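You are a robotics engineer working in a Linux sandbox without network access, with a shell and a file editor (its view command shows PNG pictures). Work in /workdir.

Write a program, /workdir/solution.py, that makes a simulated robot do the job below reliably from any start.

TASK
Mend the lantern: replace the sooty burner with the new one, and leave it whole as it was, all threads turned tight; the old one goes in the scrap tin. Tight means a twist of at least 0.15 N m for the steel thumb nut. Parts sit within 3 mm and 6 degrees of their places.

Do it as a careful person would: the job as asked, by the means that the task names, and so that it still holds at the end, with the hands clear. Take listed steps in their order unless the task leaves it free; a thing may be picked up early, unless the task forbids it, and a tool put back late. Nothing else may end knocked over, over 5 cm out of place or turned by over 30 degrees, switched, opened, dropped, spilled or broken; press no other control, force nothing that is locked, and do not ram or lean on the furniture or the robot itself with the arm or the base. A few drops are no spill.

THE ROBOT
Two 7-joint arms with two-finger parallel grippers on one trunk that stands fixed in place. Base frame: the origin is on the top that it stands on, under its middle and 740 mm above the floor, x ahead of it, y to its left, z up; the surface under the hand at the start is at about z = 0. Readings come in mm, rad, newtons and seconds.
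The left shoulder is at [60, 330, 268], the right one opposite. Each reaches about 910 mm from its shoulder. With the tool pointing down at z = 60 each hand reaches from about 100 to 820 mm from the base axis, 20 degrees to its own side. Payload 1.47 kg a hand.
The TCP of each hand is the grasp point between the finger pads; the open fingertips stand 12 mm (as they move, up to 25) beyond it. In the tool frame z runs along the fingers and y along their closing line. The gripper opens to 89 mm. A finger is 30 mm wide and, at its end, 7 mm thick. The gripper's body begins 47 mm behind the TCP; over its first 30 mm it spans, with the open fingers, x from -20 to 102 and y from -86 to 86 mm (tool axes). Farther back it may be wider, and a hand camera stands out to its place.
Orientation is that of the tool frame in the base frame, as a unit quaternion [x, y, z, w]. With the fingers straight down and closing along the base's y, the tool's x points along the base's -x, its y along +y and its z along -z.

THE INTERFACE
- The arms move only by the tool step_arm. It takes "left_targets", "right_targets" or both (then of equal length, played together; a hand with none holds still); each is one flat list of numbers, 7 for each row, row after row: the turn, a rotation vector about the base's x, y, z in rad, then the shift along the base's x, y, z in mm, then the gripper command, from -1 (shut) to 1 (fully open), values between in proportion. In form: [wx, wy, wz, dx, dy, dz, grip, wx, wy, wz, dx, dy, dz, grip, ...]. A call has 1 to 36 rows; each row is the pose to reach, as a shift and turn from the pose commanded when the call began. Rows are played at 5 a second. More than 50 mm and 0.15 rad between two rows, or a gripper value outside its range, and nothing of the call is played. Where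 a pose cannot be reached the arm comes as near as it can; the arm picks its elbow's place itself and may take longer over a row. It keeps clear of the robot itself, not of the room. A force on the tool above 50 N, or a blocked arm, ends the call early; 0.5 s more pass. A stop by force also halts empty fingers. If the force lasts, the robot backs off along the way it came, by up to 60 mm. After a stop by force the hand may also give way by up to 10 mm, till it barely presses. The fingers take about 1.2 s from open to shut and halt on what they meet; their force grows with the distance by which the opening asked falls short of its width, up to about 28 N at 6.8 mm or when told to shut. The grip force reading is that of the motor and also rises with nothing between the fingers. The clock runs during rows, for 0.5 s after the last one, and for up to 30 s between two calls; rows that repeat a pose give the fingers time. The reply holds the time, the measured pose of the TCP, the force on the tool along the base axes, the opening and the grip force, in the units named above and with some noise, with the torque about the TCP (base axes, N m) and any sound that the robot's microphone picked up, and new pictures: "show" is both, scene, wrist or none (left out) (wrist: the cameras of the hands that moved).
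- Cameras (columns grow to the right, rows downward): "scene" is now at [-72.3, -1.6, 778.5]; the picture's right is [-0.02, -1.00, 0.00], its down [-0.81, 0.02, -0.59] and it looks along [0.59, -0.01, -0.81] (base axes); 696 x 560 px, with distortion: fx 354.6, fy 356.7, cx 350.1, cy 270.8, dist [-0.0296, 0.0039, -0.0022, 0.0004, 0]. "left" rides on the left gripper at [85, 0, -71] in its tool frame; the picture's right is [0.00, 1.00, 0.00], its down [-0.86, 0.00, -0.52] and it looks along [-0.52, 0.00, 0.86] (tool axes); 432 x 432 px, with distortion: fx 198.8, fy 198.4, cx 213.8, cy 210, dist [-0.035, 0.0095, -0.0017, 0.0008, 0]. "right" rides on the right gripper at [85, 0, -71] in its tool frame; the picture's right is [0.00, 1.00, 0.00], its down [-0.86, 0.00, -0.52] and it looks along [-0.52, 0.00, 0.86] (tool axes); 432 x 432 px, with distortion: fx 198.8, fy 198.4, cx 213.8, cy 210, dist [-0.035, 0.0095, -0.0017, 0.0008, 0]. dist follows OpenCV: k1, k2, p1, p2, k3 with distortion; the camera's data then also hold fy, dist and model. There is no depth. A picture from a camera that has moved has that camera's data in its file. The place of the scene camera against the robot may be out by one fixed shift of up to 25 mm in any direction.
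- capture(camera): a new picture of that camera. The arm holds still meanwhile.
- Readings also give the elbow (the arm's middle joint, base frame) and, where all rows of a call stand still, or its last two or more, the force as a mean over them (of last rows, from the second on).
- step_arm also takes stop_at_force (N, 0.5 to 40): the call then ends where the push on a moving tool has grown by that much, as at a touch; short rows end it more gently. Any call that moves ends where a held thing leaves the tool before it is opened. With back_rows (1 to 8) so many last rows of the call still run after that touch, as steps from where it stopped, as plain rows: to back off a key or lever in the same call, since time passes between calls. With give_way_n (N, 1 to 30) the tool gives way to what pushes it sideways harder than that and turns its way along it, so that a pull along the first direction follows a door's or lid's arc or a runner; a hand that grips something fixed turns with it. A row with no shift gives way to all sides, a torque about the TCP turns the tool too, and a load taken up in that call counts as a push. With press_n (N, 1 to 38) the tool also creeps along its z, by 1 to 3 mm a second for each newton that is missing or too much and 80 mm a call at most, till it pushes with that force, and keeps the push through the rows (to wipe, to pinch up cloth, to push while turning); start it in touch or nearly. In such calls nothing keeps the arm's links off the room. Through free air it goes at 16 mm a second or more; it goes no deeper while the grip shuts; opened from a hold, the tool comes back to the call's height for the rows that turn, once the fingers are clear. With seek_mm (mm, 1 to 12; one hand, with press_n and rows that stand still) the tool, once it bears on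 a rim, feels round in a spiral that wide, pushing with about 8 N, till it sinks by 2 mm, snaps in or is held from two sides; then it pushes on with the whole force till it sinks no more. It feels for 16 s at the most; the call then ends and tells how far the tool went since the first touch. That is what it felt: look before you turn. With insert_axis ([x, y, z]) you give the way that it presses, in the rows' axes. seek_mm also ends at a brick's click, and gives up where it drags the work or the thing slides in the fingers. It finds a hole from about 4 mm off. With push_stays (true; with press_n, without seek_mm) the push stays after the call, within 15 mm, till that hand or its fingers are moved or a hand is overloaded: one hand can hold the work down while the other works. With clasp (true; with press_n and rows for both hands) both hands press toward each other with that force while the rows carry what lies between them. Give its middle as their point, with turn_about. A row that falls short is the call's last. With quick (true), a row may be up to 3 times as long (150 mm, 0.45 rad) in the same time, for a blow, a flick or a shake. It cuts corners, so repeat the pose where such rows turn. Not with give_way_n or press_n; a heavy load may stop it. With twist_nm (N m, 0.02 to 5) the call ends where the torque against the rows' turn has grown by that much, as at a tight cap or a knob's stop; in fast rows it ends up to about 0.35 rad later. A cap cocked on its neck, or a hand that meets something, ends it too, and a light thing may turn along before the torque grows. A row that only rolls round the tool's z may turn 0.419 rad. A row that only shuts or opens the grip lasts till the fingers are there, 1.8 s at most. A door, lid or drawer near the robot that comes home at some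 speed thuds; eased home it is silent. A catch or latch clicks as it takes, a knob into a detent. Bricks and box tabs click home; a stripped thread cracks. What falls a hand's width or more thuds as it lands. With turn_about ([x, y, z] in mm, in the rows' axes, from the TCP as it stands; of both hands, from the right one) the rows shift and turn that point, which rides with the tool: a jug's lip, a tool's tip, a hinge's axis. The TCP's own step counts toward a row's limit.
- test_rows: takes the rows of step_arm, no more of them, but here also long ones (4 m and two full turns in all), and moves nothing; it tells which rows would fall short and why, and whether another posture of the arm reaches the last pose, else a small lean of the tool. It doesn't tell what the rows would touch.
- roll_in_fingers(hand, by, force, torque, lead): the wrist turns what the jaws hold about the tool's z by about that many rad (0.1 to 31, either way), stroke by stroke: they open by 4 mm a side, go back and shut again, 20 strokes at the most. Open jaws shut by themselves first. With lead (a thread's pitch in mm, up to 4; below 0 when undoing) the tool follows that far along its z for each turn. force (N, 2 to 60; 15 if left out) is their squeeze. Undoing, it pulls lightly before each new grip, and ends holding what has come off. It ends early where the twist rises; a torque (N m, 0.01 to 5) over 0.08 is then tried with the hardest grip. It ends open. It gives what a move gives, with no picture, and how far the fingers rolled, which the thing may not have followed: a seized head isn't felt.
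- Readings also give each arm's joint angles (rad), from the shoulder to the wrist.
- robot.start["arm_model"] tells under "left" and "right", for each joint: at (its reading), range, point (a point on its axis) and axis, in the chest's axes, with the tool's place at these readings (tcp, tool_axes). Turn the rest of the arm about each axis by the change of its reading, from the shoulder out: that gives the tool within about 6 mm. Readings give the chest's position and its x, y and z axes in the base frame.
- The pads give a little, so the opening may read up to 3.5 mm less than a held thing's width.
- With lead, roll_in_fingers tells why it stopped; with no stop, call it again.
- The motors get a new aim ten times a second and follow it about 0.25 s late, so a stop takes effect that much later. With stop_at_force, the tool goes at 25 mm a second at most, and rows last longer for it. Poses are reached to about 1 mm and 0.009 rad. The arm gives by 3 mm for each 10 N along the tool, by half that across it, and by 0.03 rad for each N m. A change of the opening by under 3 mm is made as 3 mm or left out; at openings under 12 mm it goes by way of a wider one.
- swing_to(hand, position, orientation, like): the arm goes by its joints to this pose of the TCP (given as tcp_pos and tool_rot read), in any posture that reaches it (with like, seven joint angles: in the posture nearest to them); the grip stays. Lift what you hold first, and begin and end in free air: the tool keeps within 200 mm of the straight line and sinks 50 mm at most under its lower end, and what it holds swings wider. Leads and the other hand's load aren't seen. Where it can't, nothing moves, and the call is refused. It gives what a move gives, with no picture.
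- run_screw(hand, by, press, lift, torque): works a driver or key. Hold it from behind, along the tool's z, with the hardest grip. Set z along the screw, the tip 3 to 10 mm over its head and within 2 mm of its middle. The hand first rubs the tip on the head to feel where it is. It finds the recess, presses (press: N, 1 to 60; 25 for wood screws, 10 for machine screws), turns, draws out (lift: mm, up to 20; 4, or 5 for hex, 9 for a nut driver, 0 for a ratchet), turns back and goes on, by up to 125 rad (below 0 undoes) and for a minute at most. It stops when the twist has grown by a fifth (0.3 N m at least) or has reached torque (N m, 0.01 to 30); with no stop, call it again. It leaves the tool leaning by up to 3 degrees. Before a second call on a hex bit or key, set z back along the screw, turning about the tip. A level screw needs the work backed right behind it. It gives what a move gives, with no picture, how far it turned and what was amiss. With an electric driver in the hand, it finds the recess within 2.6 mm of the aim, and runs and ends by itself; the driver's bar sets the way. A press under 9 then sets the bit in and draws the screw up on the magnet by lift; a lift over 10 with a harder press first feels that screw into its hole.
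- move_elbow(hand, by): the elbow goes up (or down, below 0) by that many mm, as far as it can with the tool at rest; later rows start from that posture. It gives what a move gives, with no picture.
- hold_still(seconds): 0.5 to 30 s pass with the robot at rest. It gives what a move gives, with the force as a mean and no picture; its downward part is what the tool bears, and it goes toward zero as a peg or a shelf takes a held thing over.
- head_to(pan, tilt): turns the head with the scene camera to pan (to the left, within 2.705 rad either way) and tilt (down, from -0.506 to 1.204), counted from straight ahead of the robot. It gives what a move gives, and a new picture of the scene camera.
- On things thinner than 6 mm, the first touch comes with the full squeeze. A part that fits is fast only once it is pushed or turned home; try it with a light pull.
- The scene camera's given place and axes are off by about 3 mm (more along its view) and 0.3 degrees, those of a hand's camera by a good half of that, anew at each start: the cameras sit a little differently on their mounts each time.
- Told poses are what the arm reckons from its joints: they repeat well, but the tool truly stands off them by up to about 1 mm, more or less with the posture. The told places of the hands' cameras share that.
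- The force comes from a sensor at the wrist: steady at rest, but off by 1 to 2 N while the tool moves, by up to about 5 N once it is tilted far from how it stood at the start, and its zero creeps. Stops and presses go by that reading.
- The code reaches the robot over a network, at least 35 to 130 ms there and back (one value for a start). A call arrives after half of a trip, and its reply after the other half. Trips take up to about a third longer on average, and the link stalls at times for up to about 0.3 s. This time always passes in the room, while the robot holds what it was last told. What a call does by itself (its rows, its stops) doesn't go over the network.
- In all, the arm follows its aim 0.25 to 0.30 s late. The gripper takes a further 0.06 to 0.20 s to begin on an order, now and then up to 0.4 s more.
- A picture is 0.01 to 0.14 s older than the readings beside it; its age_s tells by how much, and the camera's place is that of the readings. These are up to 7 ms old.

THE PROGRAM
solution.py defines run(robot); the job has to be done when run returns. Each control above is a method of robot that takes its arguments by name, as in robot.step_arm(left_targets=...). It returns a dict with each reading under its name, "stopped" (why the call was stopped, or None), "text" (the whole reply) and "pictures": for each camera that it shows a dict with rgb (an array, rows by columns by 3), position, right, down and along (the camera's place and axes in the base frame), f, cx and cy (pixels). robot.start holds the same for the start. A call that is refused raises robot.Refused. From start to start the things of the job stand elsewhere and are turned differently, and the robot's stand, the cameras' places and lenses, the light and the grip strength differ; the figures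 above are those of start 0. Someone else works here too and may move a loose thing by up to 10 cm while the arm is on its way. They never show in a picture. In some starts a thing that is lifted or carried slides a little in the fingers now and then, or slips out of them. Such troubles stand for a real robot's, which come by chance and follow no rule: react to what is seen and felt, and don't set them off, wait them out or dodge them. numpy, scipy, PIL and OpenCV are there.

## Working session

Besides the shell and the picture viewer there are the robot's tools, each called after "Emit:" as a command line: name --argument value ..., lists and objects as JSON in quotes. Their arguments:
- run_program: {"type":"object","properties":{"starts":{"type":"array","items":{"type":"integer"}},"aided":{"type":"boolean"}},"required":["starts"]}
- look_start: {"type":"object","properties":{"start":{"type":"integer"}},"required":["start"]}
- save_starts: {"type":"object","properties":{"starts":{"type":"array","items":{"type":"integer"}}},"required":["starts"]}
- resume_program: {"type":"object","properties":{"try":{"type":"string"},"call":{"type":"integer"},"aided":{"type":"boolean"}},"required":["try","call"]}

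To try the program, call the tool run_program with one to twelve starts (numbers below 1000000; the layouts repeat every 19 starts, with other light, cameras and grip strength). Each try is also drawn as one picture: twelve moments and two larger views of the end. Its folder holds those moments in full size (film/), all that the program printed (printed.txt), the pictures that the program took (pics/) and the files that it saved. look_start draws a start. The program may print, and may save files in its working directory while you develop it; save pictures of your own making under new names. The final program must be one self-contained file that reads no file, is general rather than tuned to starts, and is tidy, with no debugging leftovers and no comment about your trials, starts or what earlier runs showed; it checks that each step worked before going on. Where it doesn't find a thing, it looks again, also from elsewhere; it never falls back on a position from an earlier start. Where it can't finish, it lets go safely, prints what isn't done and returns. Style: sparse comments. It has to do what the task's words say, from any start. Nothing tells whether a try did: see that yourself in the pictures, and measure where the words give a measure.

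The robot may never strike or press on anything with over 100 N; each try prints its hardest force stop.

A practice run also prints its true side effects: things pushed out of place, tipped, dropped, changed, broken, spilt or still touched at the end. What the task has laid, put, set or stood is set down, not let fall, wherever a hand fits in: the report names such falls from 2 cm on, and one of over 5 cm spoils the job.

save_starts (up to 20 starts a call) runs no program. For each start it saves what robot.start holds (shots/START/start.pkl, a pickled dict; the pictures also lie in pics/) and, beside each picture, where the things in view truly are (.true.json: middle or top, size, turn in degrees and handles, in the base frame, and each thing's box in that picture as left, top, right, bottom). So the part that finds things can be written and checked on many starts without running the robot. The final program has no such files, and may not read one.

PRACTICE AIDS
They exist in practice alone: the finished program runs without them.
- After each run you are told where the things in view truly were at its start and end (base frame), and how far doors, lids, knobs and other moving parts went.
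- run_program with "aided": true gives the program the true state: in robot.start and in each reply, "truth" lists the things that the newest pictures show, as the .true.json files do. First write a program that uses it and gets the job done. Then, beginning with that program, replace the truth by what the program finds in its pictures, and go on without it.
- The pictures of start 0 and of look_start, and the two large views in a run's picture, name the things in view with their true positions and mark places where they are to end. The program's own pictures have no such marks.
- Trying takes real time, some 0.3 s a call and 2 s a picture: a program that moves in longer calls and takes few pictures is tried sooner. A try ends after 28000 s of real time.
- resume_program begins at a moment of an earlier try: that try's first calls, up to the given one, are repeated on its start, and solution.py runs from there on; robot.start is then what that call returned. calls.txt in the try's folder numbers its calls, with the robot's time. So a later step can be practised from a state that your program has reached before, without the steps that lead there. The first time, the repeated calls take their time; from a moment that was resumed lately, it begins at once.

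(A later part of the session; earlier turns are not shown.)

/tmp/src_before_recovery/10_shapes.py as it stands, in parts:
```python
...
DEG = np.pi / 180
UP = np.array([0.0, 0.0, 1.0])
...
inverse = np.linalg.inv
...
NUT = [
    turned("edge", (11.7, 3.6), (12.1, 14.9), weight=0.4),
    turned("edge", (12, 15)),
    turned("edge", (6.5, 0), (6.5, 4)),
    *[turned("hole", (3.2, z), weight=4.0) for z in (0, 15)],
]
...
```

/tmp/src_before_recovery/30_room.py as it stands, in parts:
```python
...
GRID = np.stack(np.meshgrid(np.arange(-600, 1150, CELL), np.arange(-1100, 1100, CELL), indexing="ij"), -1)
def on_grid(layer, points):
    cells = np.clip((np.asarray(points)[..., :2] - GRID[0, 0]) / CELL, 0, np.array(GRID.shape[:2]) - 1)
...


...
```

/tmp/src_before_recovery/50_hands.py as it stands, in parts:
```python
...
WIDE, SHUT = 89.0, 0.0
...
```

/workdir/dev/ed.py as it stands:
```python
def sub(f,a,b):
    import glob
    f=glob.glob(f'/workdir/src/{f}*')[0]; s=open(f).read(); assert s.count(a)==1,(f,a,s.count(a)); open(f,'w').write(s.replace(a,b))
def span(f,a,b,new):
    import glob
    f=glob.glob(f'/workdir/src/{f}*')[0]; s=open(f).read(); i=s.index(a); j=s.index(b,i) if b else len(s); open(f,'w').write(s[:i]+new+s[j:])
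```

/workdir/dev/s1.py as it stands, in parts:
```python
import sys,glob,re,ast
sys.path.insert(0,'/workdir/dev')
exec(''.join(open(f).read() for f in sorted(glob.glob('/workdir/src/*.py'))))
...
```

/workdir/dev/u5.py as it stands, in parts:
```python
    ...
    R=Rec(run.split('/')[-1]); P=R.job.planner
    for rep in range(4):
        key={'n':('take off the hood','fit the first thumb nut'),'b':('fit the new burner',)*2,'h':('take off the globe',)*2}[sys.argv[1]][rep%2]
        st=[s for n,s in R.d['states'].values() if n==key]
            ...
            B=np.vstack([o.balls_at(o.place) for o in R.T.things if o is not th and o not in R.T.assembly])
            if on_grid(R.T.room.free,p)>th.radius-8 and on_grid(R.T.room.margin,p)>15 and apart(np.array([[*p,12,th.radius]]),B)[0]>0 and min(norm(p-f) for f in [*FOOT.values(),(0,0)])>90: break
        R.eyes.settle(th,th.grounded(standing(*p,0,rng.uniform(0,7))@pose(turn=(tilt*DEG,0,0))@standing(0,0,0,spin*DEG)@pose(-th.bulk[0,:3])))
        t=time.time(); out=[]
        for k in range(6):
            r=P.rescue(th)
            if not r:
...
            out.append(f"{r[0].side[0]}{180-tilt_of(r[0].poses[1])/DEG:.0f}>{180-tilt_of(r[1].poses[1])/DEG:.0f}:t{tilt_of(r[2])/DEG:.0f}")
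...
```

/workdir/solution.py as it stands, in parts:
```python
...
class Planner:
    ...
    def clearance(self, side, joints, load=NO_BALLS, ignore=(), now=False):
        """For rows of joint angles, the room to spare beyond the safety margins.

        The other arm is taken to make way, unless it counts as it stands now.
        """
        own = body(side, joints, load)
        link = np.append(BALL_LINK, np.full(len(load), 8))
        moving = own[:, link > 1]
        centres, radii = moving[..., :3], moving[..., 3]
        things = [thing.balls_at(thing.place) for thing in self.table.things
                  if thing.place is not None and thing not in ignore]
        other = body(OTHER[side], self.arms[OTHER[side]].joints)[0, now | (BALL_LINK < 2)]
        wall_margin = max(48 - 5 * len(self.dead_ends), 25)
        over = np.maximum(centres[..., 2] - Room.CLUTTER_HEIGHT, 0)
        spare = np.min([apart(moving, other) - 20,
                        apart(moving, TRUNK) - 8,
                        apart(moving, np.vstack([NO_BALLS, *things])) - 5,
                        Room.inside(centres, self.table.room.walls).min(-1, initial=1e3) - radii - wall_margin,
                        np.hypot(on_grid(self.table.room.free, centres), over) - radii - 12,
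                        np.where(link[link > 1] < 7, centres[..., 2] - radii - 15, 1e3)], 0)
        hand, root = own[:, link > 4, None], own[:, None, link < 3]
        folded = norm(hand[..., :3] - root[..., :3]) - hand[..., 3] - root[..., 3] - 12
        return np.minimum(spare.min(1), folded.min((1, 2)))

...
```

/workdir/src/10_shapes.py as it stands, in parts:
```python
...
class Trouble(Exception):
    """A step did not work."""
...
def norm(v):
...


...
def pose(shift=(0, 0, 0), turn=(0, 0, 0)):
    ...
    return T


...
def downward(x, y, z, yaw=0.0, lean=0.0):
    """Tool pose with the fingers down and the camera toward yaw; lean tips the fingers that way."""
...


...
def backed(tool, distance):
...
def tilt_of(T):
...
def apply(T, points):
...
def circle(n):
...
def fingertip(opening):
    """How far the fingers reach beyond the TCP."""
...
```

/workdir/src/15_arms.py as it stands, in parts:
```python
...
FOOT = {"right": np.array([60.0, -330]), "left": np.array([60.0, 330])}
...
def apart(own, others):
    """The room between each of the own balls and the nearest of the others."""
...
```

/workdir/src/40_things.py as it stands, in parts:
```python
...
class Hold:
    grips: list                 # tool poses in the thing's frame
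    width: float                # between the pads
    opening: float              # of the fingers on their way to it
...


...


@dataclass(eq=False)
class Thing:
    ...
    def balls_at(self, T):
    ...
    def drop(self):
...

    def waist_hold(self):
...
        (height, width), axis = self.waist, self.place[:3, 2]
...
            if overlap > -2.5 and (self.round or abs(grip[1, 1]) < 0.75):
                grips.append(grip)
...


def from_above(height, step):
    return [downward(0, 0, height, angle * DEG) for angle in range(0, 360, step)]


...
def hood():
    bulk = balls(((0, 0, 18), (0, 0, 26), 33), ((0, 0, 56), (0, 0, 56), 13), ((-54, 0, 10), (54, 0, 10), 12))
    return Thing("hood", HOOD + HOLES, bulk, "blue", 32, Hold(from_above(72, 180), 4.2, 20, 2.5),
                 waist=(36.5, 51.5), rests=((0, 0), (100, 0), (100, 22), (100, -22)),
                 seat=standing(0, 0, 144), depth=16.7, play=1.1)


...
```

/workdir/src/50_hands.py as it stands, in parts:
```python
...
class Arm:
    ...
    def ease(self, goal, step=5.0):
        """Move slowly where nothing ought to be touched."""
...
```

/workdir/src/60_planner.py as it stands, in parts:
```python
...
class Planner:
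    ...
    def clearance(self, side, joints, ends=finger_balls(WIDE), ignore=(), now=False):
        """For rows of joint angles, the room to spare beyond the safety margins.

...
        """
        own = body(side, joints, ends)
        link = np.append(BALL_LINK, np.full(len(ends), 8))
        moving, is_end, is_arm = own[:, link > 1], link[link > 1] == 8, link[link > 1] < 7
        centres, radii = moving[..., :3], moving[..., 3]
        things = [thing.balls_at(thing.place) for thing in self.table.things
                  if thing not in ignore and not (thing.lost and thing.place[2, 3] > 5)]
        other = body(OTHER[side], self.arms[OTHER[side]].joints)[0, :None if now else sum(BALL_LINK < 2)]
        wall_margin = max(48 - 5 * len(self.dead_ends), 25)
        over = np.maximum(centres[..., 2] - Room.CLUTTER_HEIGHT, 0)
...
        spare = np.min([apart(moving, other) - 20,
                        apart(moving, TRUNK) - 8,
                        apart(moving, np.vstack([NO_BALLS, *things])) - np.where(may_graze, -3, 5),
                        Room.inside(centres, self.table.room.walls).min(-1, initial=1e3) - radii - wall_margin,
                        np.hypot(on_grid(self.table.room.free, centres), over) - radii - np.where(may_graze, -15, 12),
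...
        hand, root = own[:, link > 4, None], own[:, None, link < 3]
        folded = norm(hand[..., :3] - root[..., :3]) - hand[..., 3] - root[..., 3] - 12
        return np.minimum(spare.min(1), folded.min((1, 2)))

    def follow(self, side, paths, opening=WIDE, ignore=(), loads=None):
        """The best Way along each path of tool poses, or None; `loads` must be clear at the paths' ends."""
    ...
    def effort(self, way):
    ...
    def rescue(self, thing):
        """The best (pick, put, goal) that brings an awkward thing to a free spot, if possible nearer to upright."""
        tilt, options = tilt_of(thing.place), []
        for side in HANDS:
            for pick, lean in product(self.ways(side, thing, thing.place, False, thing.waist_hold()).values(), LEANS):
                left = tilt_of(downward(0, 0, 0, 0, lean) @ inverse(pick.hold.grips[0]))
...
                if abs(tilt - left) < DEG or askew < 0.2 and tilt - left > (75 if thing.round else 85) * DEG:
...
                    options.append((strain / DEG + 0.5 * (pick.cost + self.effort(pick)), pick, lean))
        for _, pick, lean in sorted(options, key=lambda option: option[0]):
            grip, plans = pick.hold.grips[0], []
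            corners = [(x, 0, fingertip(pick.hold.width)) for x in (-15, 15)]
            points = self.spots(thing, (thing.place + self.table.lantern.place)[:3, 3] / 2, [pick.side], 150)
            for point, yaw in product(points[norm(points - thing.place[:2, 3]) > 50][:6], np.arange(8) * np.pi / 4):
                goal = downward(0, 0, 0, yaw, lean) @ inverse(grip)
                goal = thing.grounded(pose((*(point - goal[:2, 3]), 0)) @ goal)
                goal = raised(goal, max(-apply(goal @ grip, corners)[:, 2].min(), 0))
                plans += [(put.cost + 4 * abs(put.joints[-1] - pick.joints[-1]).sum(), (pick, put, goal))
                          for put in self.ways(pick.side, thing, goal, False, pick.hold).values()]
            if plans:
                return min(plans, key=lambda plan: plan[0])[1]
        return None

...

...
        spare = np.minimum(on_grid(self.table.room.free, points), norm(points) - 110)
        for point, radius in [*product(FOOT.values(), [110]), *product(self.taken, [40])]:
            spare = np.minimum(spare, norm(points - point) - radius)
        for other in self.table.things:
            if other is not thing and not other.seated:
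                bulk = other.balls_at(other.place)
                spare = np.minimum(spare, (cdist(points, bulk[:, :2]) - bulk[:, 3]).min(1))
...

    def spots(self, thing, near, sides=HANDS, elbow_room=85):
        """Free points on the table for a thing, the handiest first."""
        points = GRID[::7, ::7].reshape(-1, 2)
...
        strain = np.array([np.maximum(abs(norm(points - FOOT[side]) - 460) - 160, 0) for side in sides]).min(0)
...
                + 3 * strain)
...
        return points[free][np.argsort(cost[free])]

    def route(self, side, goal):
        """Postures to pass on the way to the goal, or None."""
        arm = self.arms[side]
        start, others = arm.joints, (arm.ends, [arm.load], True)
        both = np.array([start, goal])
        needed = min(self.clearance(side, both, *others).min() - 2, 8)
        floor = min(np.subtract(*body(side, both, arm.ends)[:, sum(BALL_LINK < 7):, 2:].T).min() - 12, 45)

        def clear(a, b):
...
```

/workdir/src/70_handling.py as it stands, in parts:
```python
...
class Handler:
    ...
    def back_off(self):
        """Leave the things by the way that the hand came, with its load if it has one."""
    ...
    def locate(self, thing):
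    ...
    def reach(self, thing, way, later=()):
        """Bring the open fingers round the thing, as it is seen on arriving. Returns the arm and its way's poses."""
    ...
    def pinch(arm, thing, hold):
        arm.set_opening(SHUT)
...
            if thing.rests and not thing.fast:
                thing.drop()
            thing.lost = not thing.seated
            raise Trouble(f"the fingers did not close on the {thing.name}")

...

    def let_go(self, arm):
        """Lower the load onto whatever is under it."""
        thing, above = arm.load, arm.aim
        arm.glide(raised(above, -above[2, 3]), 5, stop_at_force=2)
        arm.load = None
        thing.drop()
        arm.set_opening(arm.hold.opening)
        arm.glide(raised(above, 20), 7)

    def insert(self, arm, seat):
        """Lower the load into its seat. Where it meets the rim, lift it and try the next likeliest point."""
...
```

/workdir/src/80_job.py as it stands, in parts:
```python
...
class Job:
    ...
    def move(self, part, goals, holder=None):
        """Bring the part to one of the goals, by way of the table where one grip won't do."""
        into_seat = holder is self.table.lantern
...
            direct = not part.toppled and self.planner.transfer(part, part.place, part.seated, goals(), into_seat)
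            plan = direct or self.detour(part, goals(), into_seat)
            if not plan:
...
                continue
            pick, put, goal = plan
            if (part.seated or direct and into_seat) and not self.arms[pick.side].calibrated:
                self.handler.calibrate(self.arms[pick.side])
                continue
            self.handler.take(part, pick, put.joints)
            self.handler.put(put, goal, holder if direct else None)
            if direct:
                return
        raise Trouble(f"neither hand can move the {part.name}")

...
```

View /tmp/oo.png

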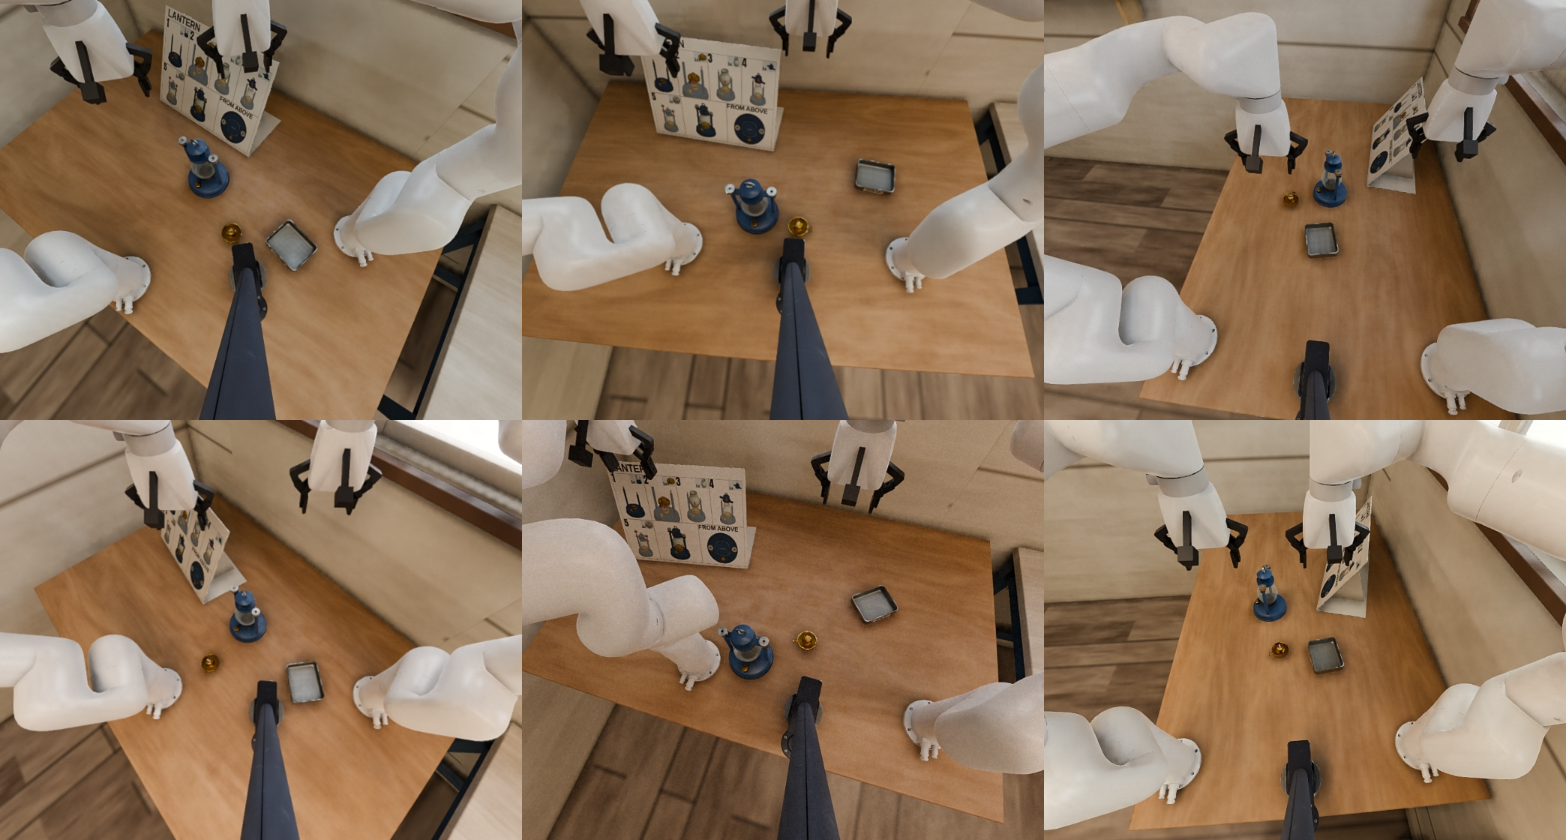

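```bash
cd /workdir/dev && cat > /tmp/e.py <<'E'
import sys; sys.path.insert(0,'/workdir/dev')
from ed import *
sub('40','''    opening: float              # of the fingers on their way to it


@dataclass(eq''','''    opening: float              # of the fingers on their way to it
    doubt: float = 4.0          # by how much the width may differ


def low_tool(point, yaw, lean, opening):
    """The tool pose whose fingers pass a point as far as the table lets them, and how far that is."""
    overlap = min((point[2] - 1.5 - 15 * abs(np.sin(lean))) / np.cos(lean), 12)
    return backed(downward(*point, yaw, lean), fingertip(opening) - overlap), overlap


@dataclass(eq''')
span('40','    def waist_hold(','def from_above','''    def waist_hold(self):
        """Level pinches across the waist as the thing lies. A nut is stubby enough for any side."""
        (height, width), axis = self.waist, self.place[:3, 2]
        stubby, grips = self.shape is NUT, []
        for turn, lean in product(np.arange(0, 360, 30 if stubby or axis[2] > 0.94 else 180) * DEG, LEANS):
            tool, overlap = low_tool(apply(self.place, height * UP), np.arctan2(axis[1], axis[0]) + turn, lean, width)
            grip = inverse(self.place) @ tool
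            if overlap > -2.5 and (self.round or abs(grip[1, 1]) < 0.75):
                grips.append(grip)
        return Hold(grips, width, width + 12, 12 if stubby else 5)


''')
sub('40','Hold(from_above(72, 180), 4, 20)','Hold(from_above(72, 180), 4.2, 20, 2.5)')
sub('70','if not -min(4, hold.width / 2) < arm.width - hold.width < 4:','if abs(arm.width - hold.width) > hold.doubt:')
sub('60','''        spare = np.min([apart(moving, other) - 20,''','''        may_graze = is_end & (not now)
        spare = np.min([apart(moving, other) - 20,''')
sub('60','np.where(is_end & (not now), -3, 5)','np.where(may_graze, -3, 5)')
sub('60','''over) - radii - 12,
                        np.where(is_end, 1e3, centres[..., 2] - radii - np.where(is_arm, 15, 3))], 0)''','''over) - radii - np.where(may_graze, -15, 12),
                        np.where(is_end, 1e3, 4 * (centres[..., 2] - radii - np.where(is_arm, 20, 3)))], 0)''')
sub('60','''        The other arm is taken to make way, unless it counts as it stands now.
''','''        For a swing now, the other arm counts as it stands; for slow work later, it is taken to make way.
''')
sub('60','''                if abs(tilt - left) < 5 * DEG or tilt - left > 75 * DEG or left < 5 * DEG:
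                    strain = 2 * left - tilt_of(pick.poses[1]) + abs(lean) / 2
                    options.append((strain / DEG + 0.5 * (pick.cost + self.effort(pick)), pick, lean))
''','''                askew = np.arcsin(abs(pick.hold.grips[0][2, 1]).clip(0, 1))
                if abs(tilt - left) < DEG or askew < 0.2 and tilt - left > thing.least_turn * DEG:
                    strain = 3 * left - tilt_of(pick.poses[1]) + abs(lean) / 2 + np.sin(2 * askew) / 2
                    options.append((strain / DEG + 0.5 * (pick.cost + self.effort(pick)), pick, lean))
'''.replace('thing.least_turn','(75 if thing.round else 85)'))
span('60','    def spots(','    def route(','''    def sweep(self, thing):
        """The best Way for the shut fingers to push a thing that no grip gets at into the open, or None."""
        bulk, paths, gains = thing.balls_at(thing.place), [], []
        for out, length in product(np.c_[circle(24), np.zeros(24)], (50, 100)):
            room = np.minimum(*self.room_at(bulk[0, :2] + np.linspace(0, length, 8)[:, None] * out[:2], thing))
            behind = ((bulk[:, :3] - bulk[0, :3]) @ out - bulk[:, 3]).min()
            for side, lean in product((-1, 1), LEANS[[1, 3, 5]]) if room.min() > room[0] - 3 else ():
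                start = low_tool(bulk[0, :3] + (behind - 11) * out, np.arctan2(out[1], out[0]) + side * np.pi / 2,
                                 lean, SHUT)[0]
                end = pose((length + 6) * out) @ start
                paths.append([backed(start, 48), start, end, backed(end, 48)])
                gains.append(room[-1])
        ways = [(0.3 * (way.cost + self.effort(way)) - gain, replace(way, hold=Hold([], SHUT, SHUT)))
                for side in HANDS for gain, way in zip(gains, self.follow(side, paths, SHUT, [thing])) if way]
        return min(ways, key=lambda option: option[0])[1] if ways else None

    def room_at(self, points, thing):
        """How far points on the table are from all that stands on it but the thing, and from its edge."""
        spare = np.minimum(on_grid(self.table.room.free, points), norm(points) - 110)
        for point, radius in [*product(FOOT.values(), [110]), *product(self.taken, [40])]:
            spare = np.minimum(spare, norm(points - point) - radius)
        for other in self.table.things:
            if other is not thing and not other.seated:
                bulk = other.balls_at(other.place)
                spare = np.minimum(spare, (cdist(points, bulk[:, :2]) - bulk[:, 3]).min(1))
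        return spare, on_grid(self.table.room.margin, points)

    def spots(self, thing, near, sides=HANDS, elbow_room=85):
        """Free points on the table for a thing, the handiest first."""
        points = GRID[::7, ::7].reshape(-1, 2)
        spare, edge = np.array(self.room_at(points, thing)) - (norm(thing.bulk[:, :2]) + thing.bulk[:, 3]).max()
        strain = np.array([np.maximum(abs(norm(points - FOOT[side]) - 460) - 160, 0) for side in sides]).min(0)
        cost = (norm(points - near[:2]) + 4 * np.maximum(elbow_room - spare, 0) + 2 * np.maximum(170 - edge, 0)
                + 3 * strain)
        free = (spare > 25) & (edge > 50) & (strain < 90)
        return points[free][np.argsort(cost[free])]

''')
sub('70','''    def let_go(self, arm):''','''    def sweep(self, thing):
        way = not thing.seated and self.planner.sweep(thing)
        if not way:
            raise Trouble(f"neither hand can get at the {thing.name}")
        arm, poses = self.reach(thing, way)
        thing.drop()
        thing.place = poses[2] @ inverse(poses[1]) @ thing.place
        arm.ease(poses[2])
        self.back_off()
        self.locate(thing)

    def let_go(self, arm):''')
sub('80','''            if not plan:
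                break
''','''            if not plan:
                self.handler.sweep(part)
                continue
''')
sub('80','for _ in range(8):','for _ in range(10):')
s=open('/workdir/dev/u5.py').read()
s=s.replace("if not r: out.append('NONE'); break","""if not r:
                w=P.sweep(th)
                if not w: out.append('NONE'); break
                out.append('sw'); th.place=w.poses[2]@inverse(w.poses[1])@th.place; continue""").replace('range(4):\n            r=','range(6):\n            r=').replace("if on_grid(R.T.room.margin,p)>15","if on_grid(R.T.room.free,p)>th.radius-8 and on_grid(R.T.room.margin,p)>15")
open('/workdir/dev/u5.py','w').write(s)
E
python /tmp/e.py; (timeout 550 python u5.py n 1 > /tmp/a.txt 2>&1 & timeout 550 python u5.py b 1 > /tmp/b.txt 2>&1; wait); paste /tmp/a.txt /tmp/b.txt | sed 's/edge /e/g;s/free /f/g' | expand -t 90 | cut -c1-190
```

```text
191 90 [400. 101.] d 78 e424 f116 r30>30:t90 r0>0:t90 r0>0:t90 r20>60:t10 4               191 139 [417. 107.] d 95 e418 f112 sw r0>0:t139 l40>60:t39 1
191 90 [408.  31.] d 91 e369 f62 NONE 1                                                   191 139 [418.  25.] d 102 e357 f50 NONE 0
191 90 [371.   4.] d 81 e375 f65 NONE 1                                                   191 139 [380.  -9.] d 97 e360 f50 NONE 0
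191 90 [403.   2.] d 103 e352 f42 NONE 1                                                  191 139 [407.  -3.] d 109 e346 f36 NONE 0
192 90 [666. 120.] d 78 e305 f301 l30>60:t0 1                                             192 139 [677. 133.] d 95 e292 f316 sw l0>0:t139 l40>60:t39 1
192 90 [586. 181.] d 129 e244 f347 l30>60:t0 1                                            192 139 [589. 175.] d 123 e250 f341 l0>0:t139 l30>60:t49 1
192 90 [768. 154.] d 177 e271 f355 l20>20:t90 l30>60:t0 2                                 192 139 [745. 138.] d 149 e287 f335 l0>0:t139 r30>60:t49 1
192 90 [456. -67.] d 206 e413 f149 l0>0:t90 l20>60:t10 2                                  192 139 [489. -43.] d 165 e437 f147 l0>0:t139 l0>0:t139 l0>0:t139 l0>0:t139 l0>0:t139 l0>0:t139 3
194 90 [238. 154.] d 78 e437 f172 l20>0:t90 l20>60:t10 2                                  194 139 [254. 163.] d 95 e421 f156 sw l20>20:t139 l40>60:t39 1
194 90 [136.  19.] d 104 e366 f284 l20>0:t90 l30>60:t0 2                                  194 139 [133.  14.] d 109 e363 f288 NONE 0
194 90 [-57. 100.] d 227 e173 f462 l0>0:t90 l30>60:t0 2                                   194 139 [366. 172.] d 203 e309 f44 l60>40:t39 0
194 90 [361.  55.] d 199 e314 f59 r20>60:t10 1                                            194 139 [322. 187.] d 167 e353 f91 r30>60:t49 1
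195 180 [306.  93.] d 78 e426 f146 sw r20>60:t100 l20>60:t20 3                            195 139 [185.  44.] d 95 e305 f273 sw NONE 0
195 90 [308.   9.] d 136 e428 f208 r30>60:t0 1                                            195 139 [116.  70.] d 131 e236 f324 r30>60:t49 0
195 90 [354.   7.] d 167 e431 f188 r30>60:t0 1                                            195 139 [338.  24.] d 144 e447 f178 r40>60:t39 1
195 180 [262. 237.] d 116 e382 f153 r20>60:t100 r40>60:t0 2                               195 139 [262. 237.] d 116 e382 f153 r20>20:t139 r30>60:t49 1
196 90 [279.  71.] d 78 e456 f185 r30>0:t90 r30>60:t0 2                                   196 139 [296.  66.] d 95 e439 f183 sw r40>60:t39 1
196 180 [151. 236.] d 155 e336 f210 r20>60:t100 r0>0:t100 r0>0:t100 r30>60:t10 4          196 139 [158. 219.] d 137 e342 f208 r0>0:t139 r0>0:t139 l40>60:t39 1
196 180 [327.  34.] d 135 e408 f210 r20>60:t100 r40>60:t0 2                               196 139 [319.  37.] d 126 e416 f208 r40>60:t39 1
196 90 [99. 65.] d 108 e284 f316 r20>20:t90 r50>40:t0 2                                   196 139 [426. 201.] d 248 e309 f34 sw l20>20:t139 r40>60:t39 1
197 180 [ 545. -113.] d 78 e367 f146 r20>60:t100 r0>0:t100 r30>60:t10 2                   197 139 [685. -51.] d 95 e415 f110 NONE 0
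197 90 [816. -15.] d 229 e284 f158 l30>0:t90 r20>60:t10 1                                 197 139 [692. -32.] d 103 e408 f128 NONE 0
197 90 [569.  85.] d 134 e340 f269 r0>0:t90 r30>60:t0 2                                   197 139 [730. -61.] d 140 e370 f102 NONE 0
197 180 [ 714. -111.] d 138 e369 f49 NONE 0                                               197 139 [ 704. -107.] d 128 e373 f53 NONE 0
198 180 [269. 687.] d 78 e288 f157 sw l20>60:t100 l30>60:t10 2                            198 139 [277. 702.] d 95 e273 f153 l40>60:t39 0
198 180 [251. 504.] d 113 e424 f159 l20>60:t100 l20>60:t20 1                              198 139 [253. 502.] d 114 e422 f158 l0>0:t139 l40>60:t39 1
199 90 [352. 582.] d 78 e288 f130 NONE 1                                                  198 139 [213. 709.] d 97 e266 f218 sw sw sw NONE 1
199 90 [351. 650.] d 104 e220 f151 l0>0:t90 l30>60:t0 1                                   198 139 [201. 484.] d 136 e431 f213 NONE 0
199 180 [247. 381.] d 200 e427 f218 l20>60:t100 l40>60:t0 1                               199 139 [262. 485.] d 95 e385 f213 l0>0:t139 l40>60:t39 1
199 90 [246. 487.] d 96 e383 f229 l20>0:t90 l20>60:t10 1                                  199 139 [245. 479.] d 105 e392 f229 l0>0:t139 r40>60:t39 1
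200 90 [294.  25.] d 78 e394 f268 sw r0>0:t90 r0>0:t90 r0>0:t90 r0>0:t90 r0>0:t90 6       199 139 [304. 729.] d 153 e141 f236 l30>60:t49 0
200 90 [301. 306.] d 240 e324 f323 r30>60:t0 1                                            199 139 [249. 688.] d 112 e182 f255 l0>0:t139 l0>0:t139 l30>60:t49 1
200 180 [252. 131.] d 119 e415 f304 r0>0:t180 r20>60:t100 r0>0:t100 r0>0:t100 r20>60:t20 4                                                                                          200 139 [4
200 90 [251.  68.] d 104 e454 f302 r30>60:t0 1                                            200 139 [253. 130.] d 117 e417 f303 r40>60:t39 0
202 90 [317.   2.] d 78 e311 f184 r30>30:t90 r0>0:t90 r20>60:t10 3                        200 139 [289. -23.] d 117 e363 f283 l40>60:t39 0
202 180 [150. 161.] d 165 e368 f244 r20>60:t100 r0>0:t100 r20>60:t20 3                    200 139 [246. 145.] d 131 e401 f313 r40>60:t39 0
202 90 [206. 188.] d 141 e388 f183 r20>60:t10 1                                           202 139 [358. 138.] d 95 e380 f72 NONE 0
202 90 [429. 152.] d 161 e342 f7 r40>40:t90 r20>60:t10 2                                  202 139 [214. 176.] d 129 e402 f178 r0>0:t139 r0>0:t139 r30>60:t49 1
203 90 [421.  58.] d 78 e385 f242 l30>30:t90 r20>60:t10 2                                 202 139 [ 456. -121.] d 254 e126 f221 r0>0:t139 r40>60:t39 1
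203 180 [541. 220.] d 190 e268 f99 l20>60:t100 l20>60:t20 2                               202 139 [ 105. -241.] d 363 e284 f499 sw l20>20:t139 r0>0:t139 r0>0:t139 l30>60:t49 2
203 90 [297.  88.] d 87 e430 f246 l30>60:t0 1                                             203 139 [290.  89.] d 95 e423 f250 sw l40>60:t39 1
203 90 [455.  25.] d 123 e351 f279 l0>0:t90 l0>0:t90 l40>50:t0 3                          203 139 [286.  83.] d 100 e420 f256 l40>60:t39 0
                                                                                          203 139 [239.  39.] d 163 e373 f320 l40>60:t39 1
                                                                                          203 139 [158. 198.] d 234 e289 f279 l40>60:t39 0
```

```bash
cd /workdir; ls; ls dev src; wc -l src/*
```

```text
dev
pics
runs
shots
solution.py
src
start0
dev:
a.png
b.png
ba.py
ba2.py
base.py
cal.pkl
dbg.py
e1.py
e10.py
e11.py
e12.py
e13.py
e14.py
e15.py
e16.py
e17.py
e18.py
e19.py
e2.py
e20.py
e21.py
e22.py
e3.py
e4.py
e5.py
e6.py
e7.py
e8.py
e9.py
ed.py
fake.py
falls.py
k0.py
k1.py
lib.py
mk.py
mont.py
p0.py
p1.py
p2.py
p3.py
q0.py
q1.py
r1.py
r2.py
r3.py
r4.py
r5.py
r6.py
r7.py
rec.py
s1.py
s2.py
s3.py
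s4.py
s5.py
t0.py
t1.py
t2.py
t3.py
t4.py
u1.py
u2.py
u3.py
u4.py
u5.py
v1.py
v2.py
v3.py
v4.py
v5.py
v6.py
v7.py
v8.py
vis.py

src:
10_shapes.py
15_arms.py
20_sight.py
30_room.py
40_things.py
50_hands.py
55_eyes.py
60_planner.py
70_handling.py
80_job.py
  192 src/10_shapes.py
  112 src/15_arms.py
  234 src/20_sight.py
  113 src/30_room.py
  141 src/40_things.py
  108 src/50_hands.py
  181 src/55_eyes.py
  313 src/60_planner.py
  348 src/70_handling.py
  177 src/80_job.py
 1919 total
```

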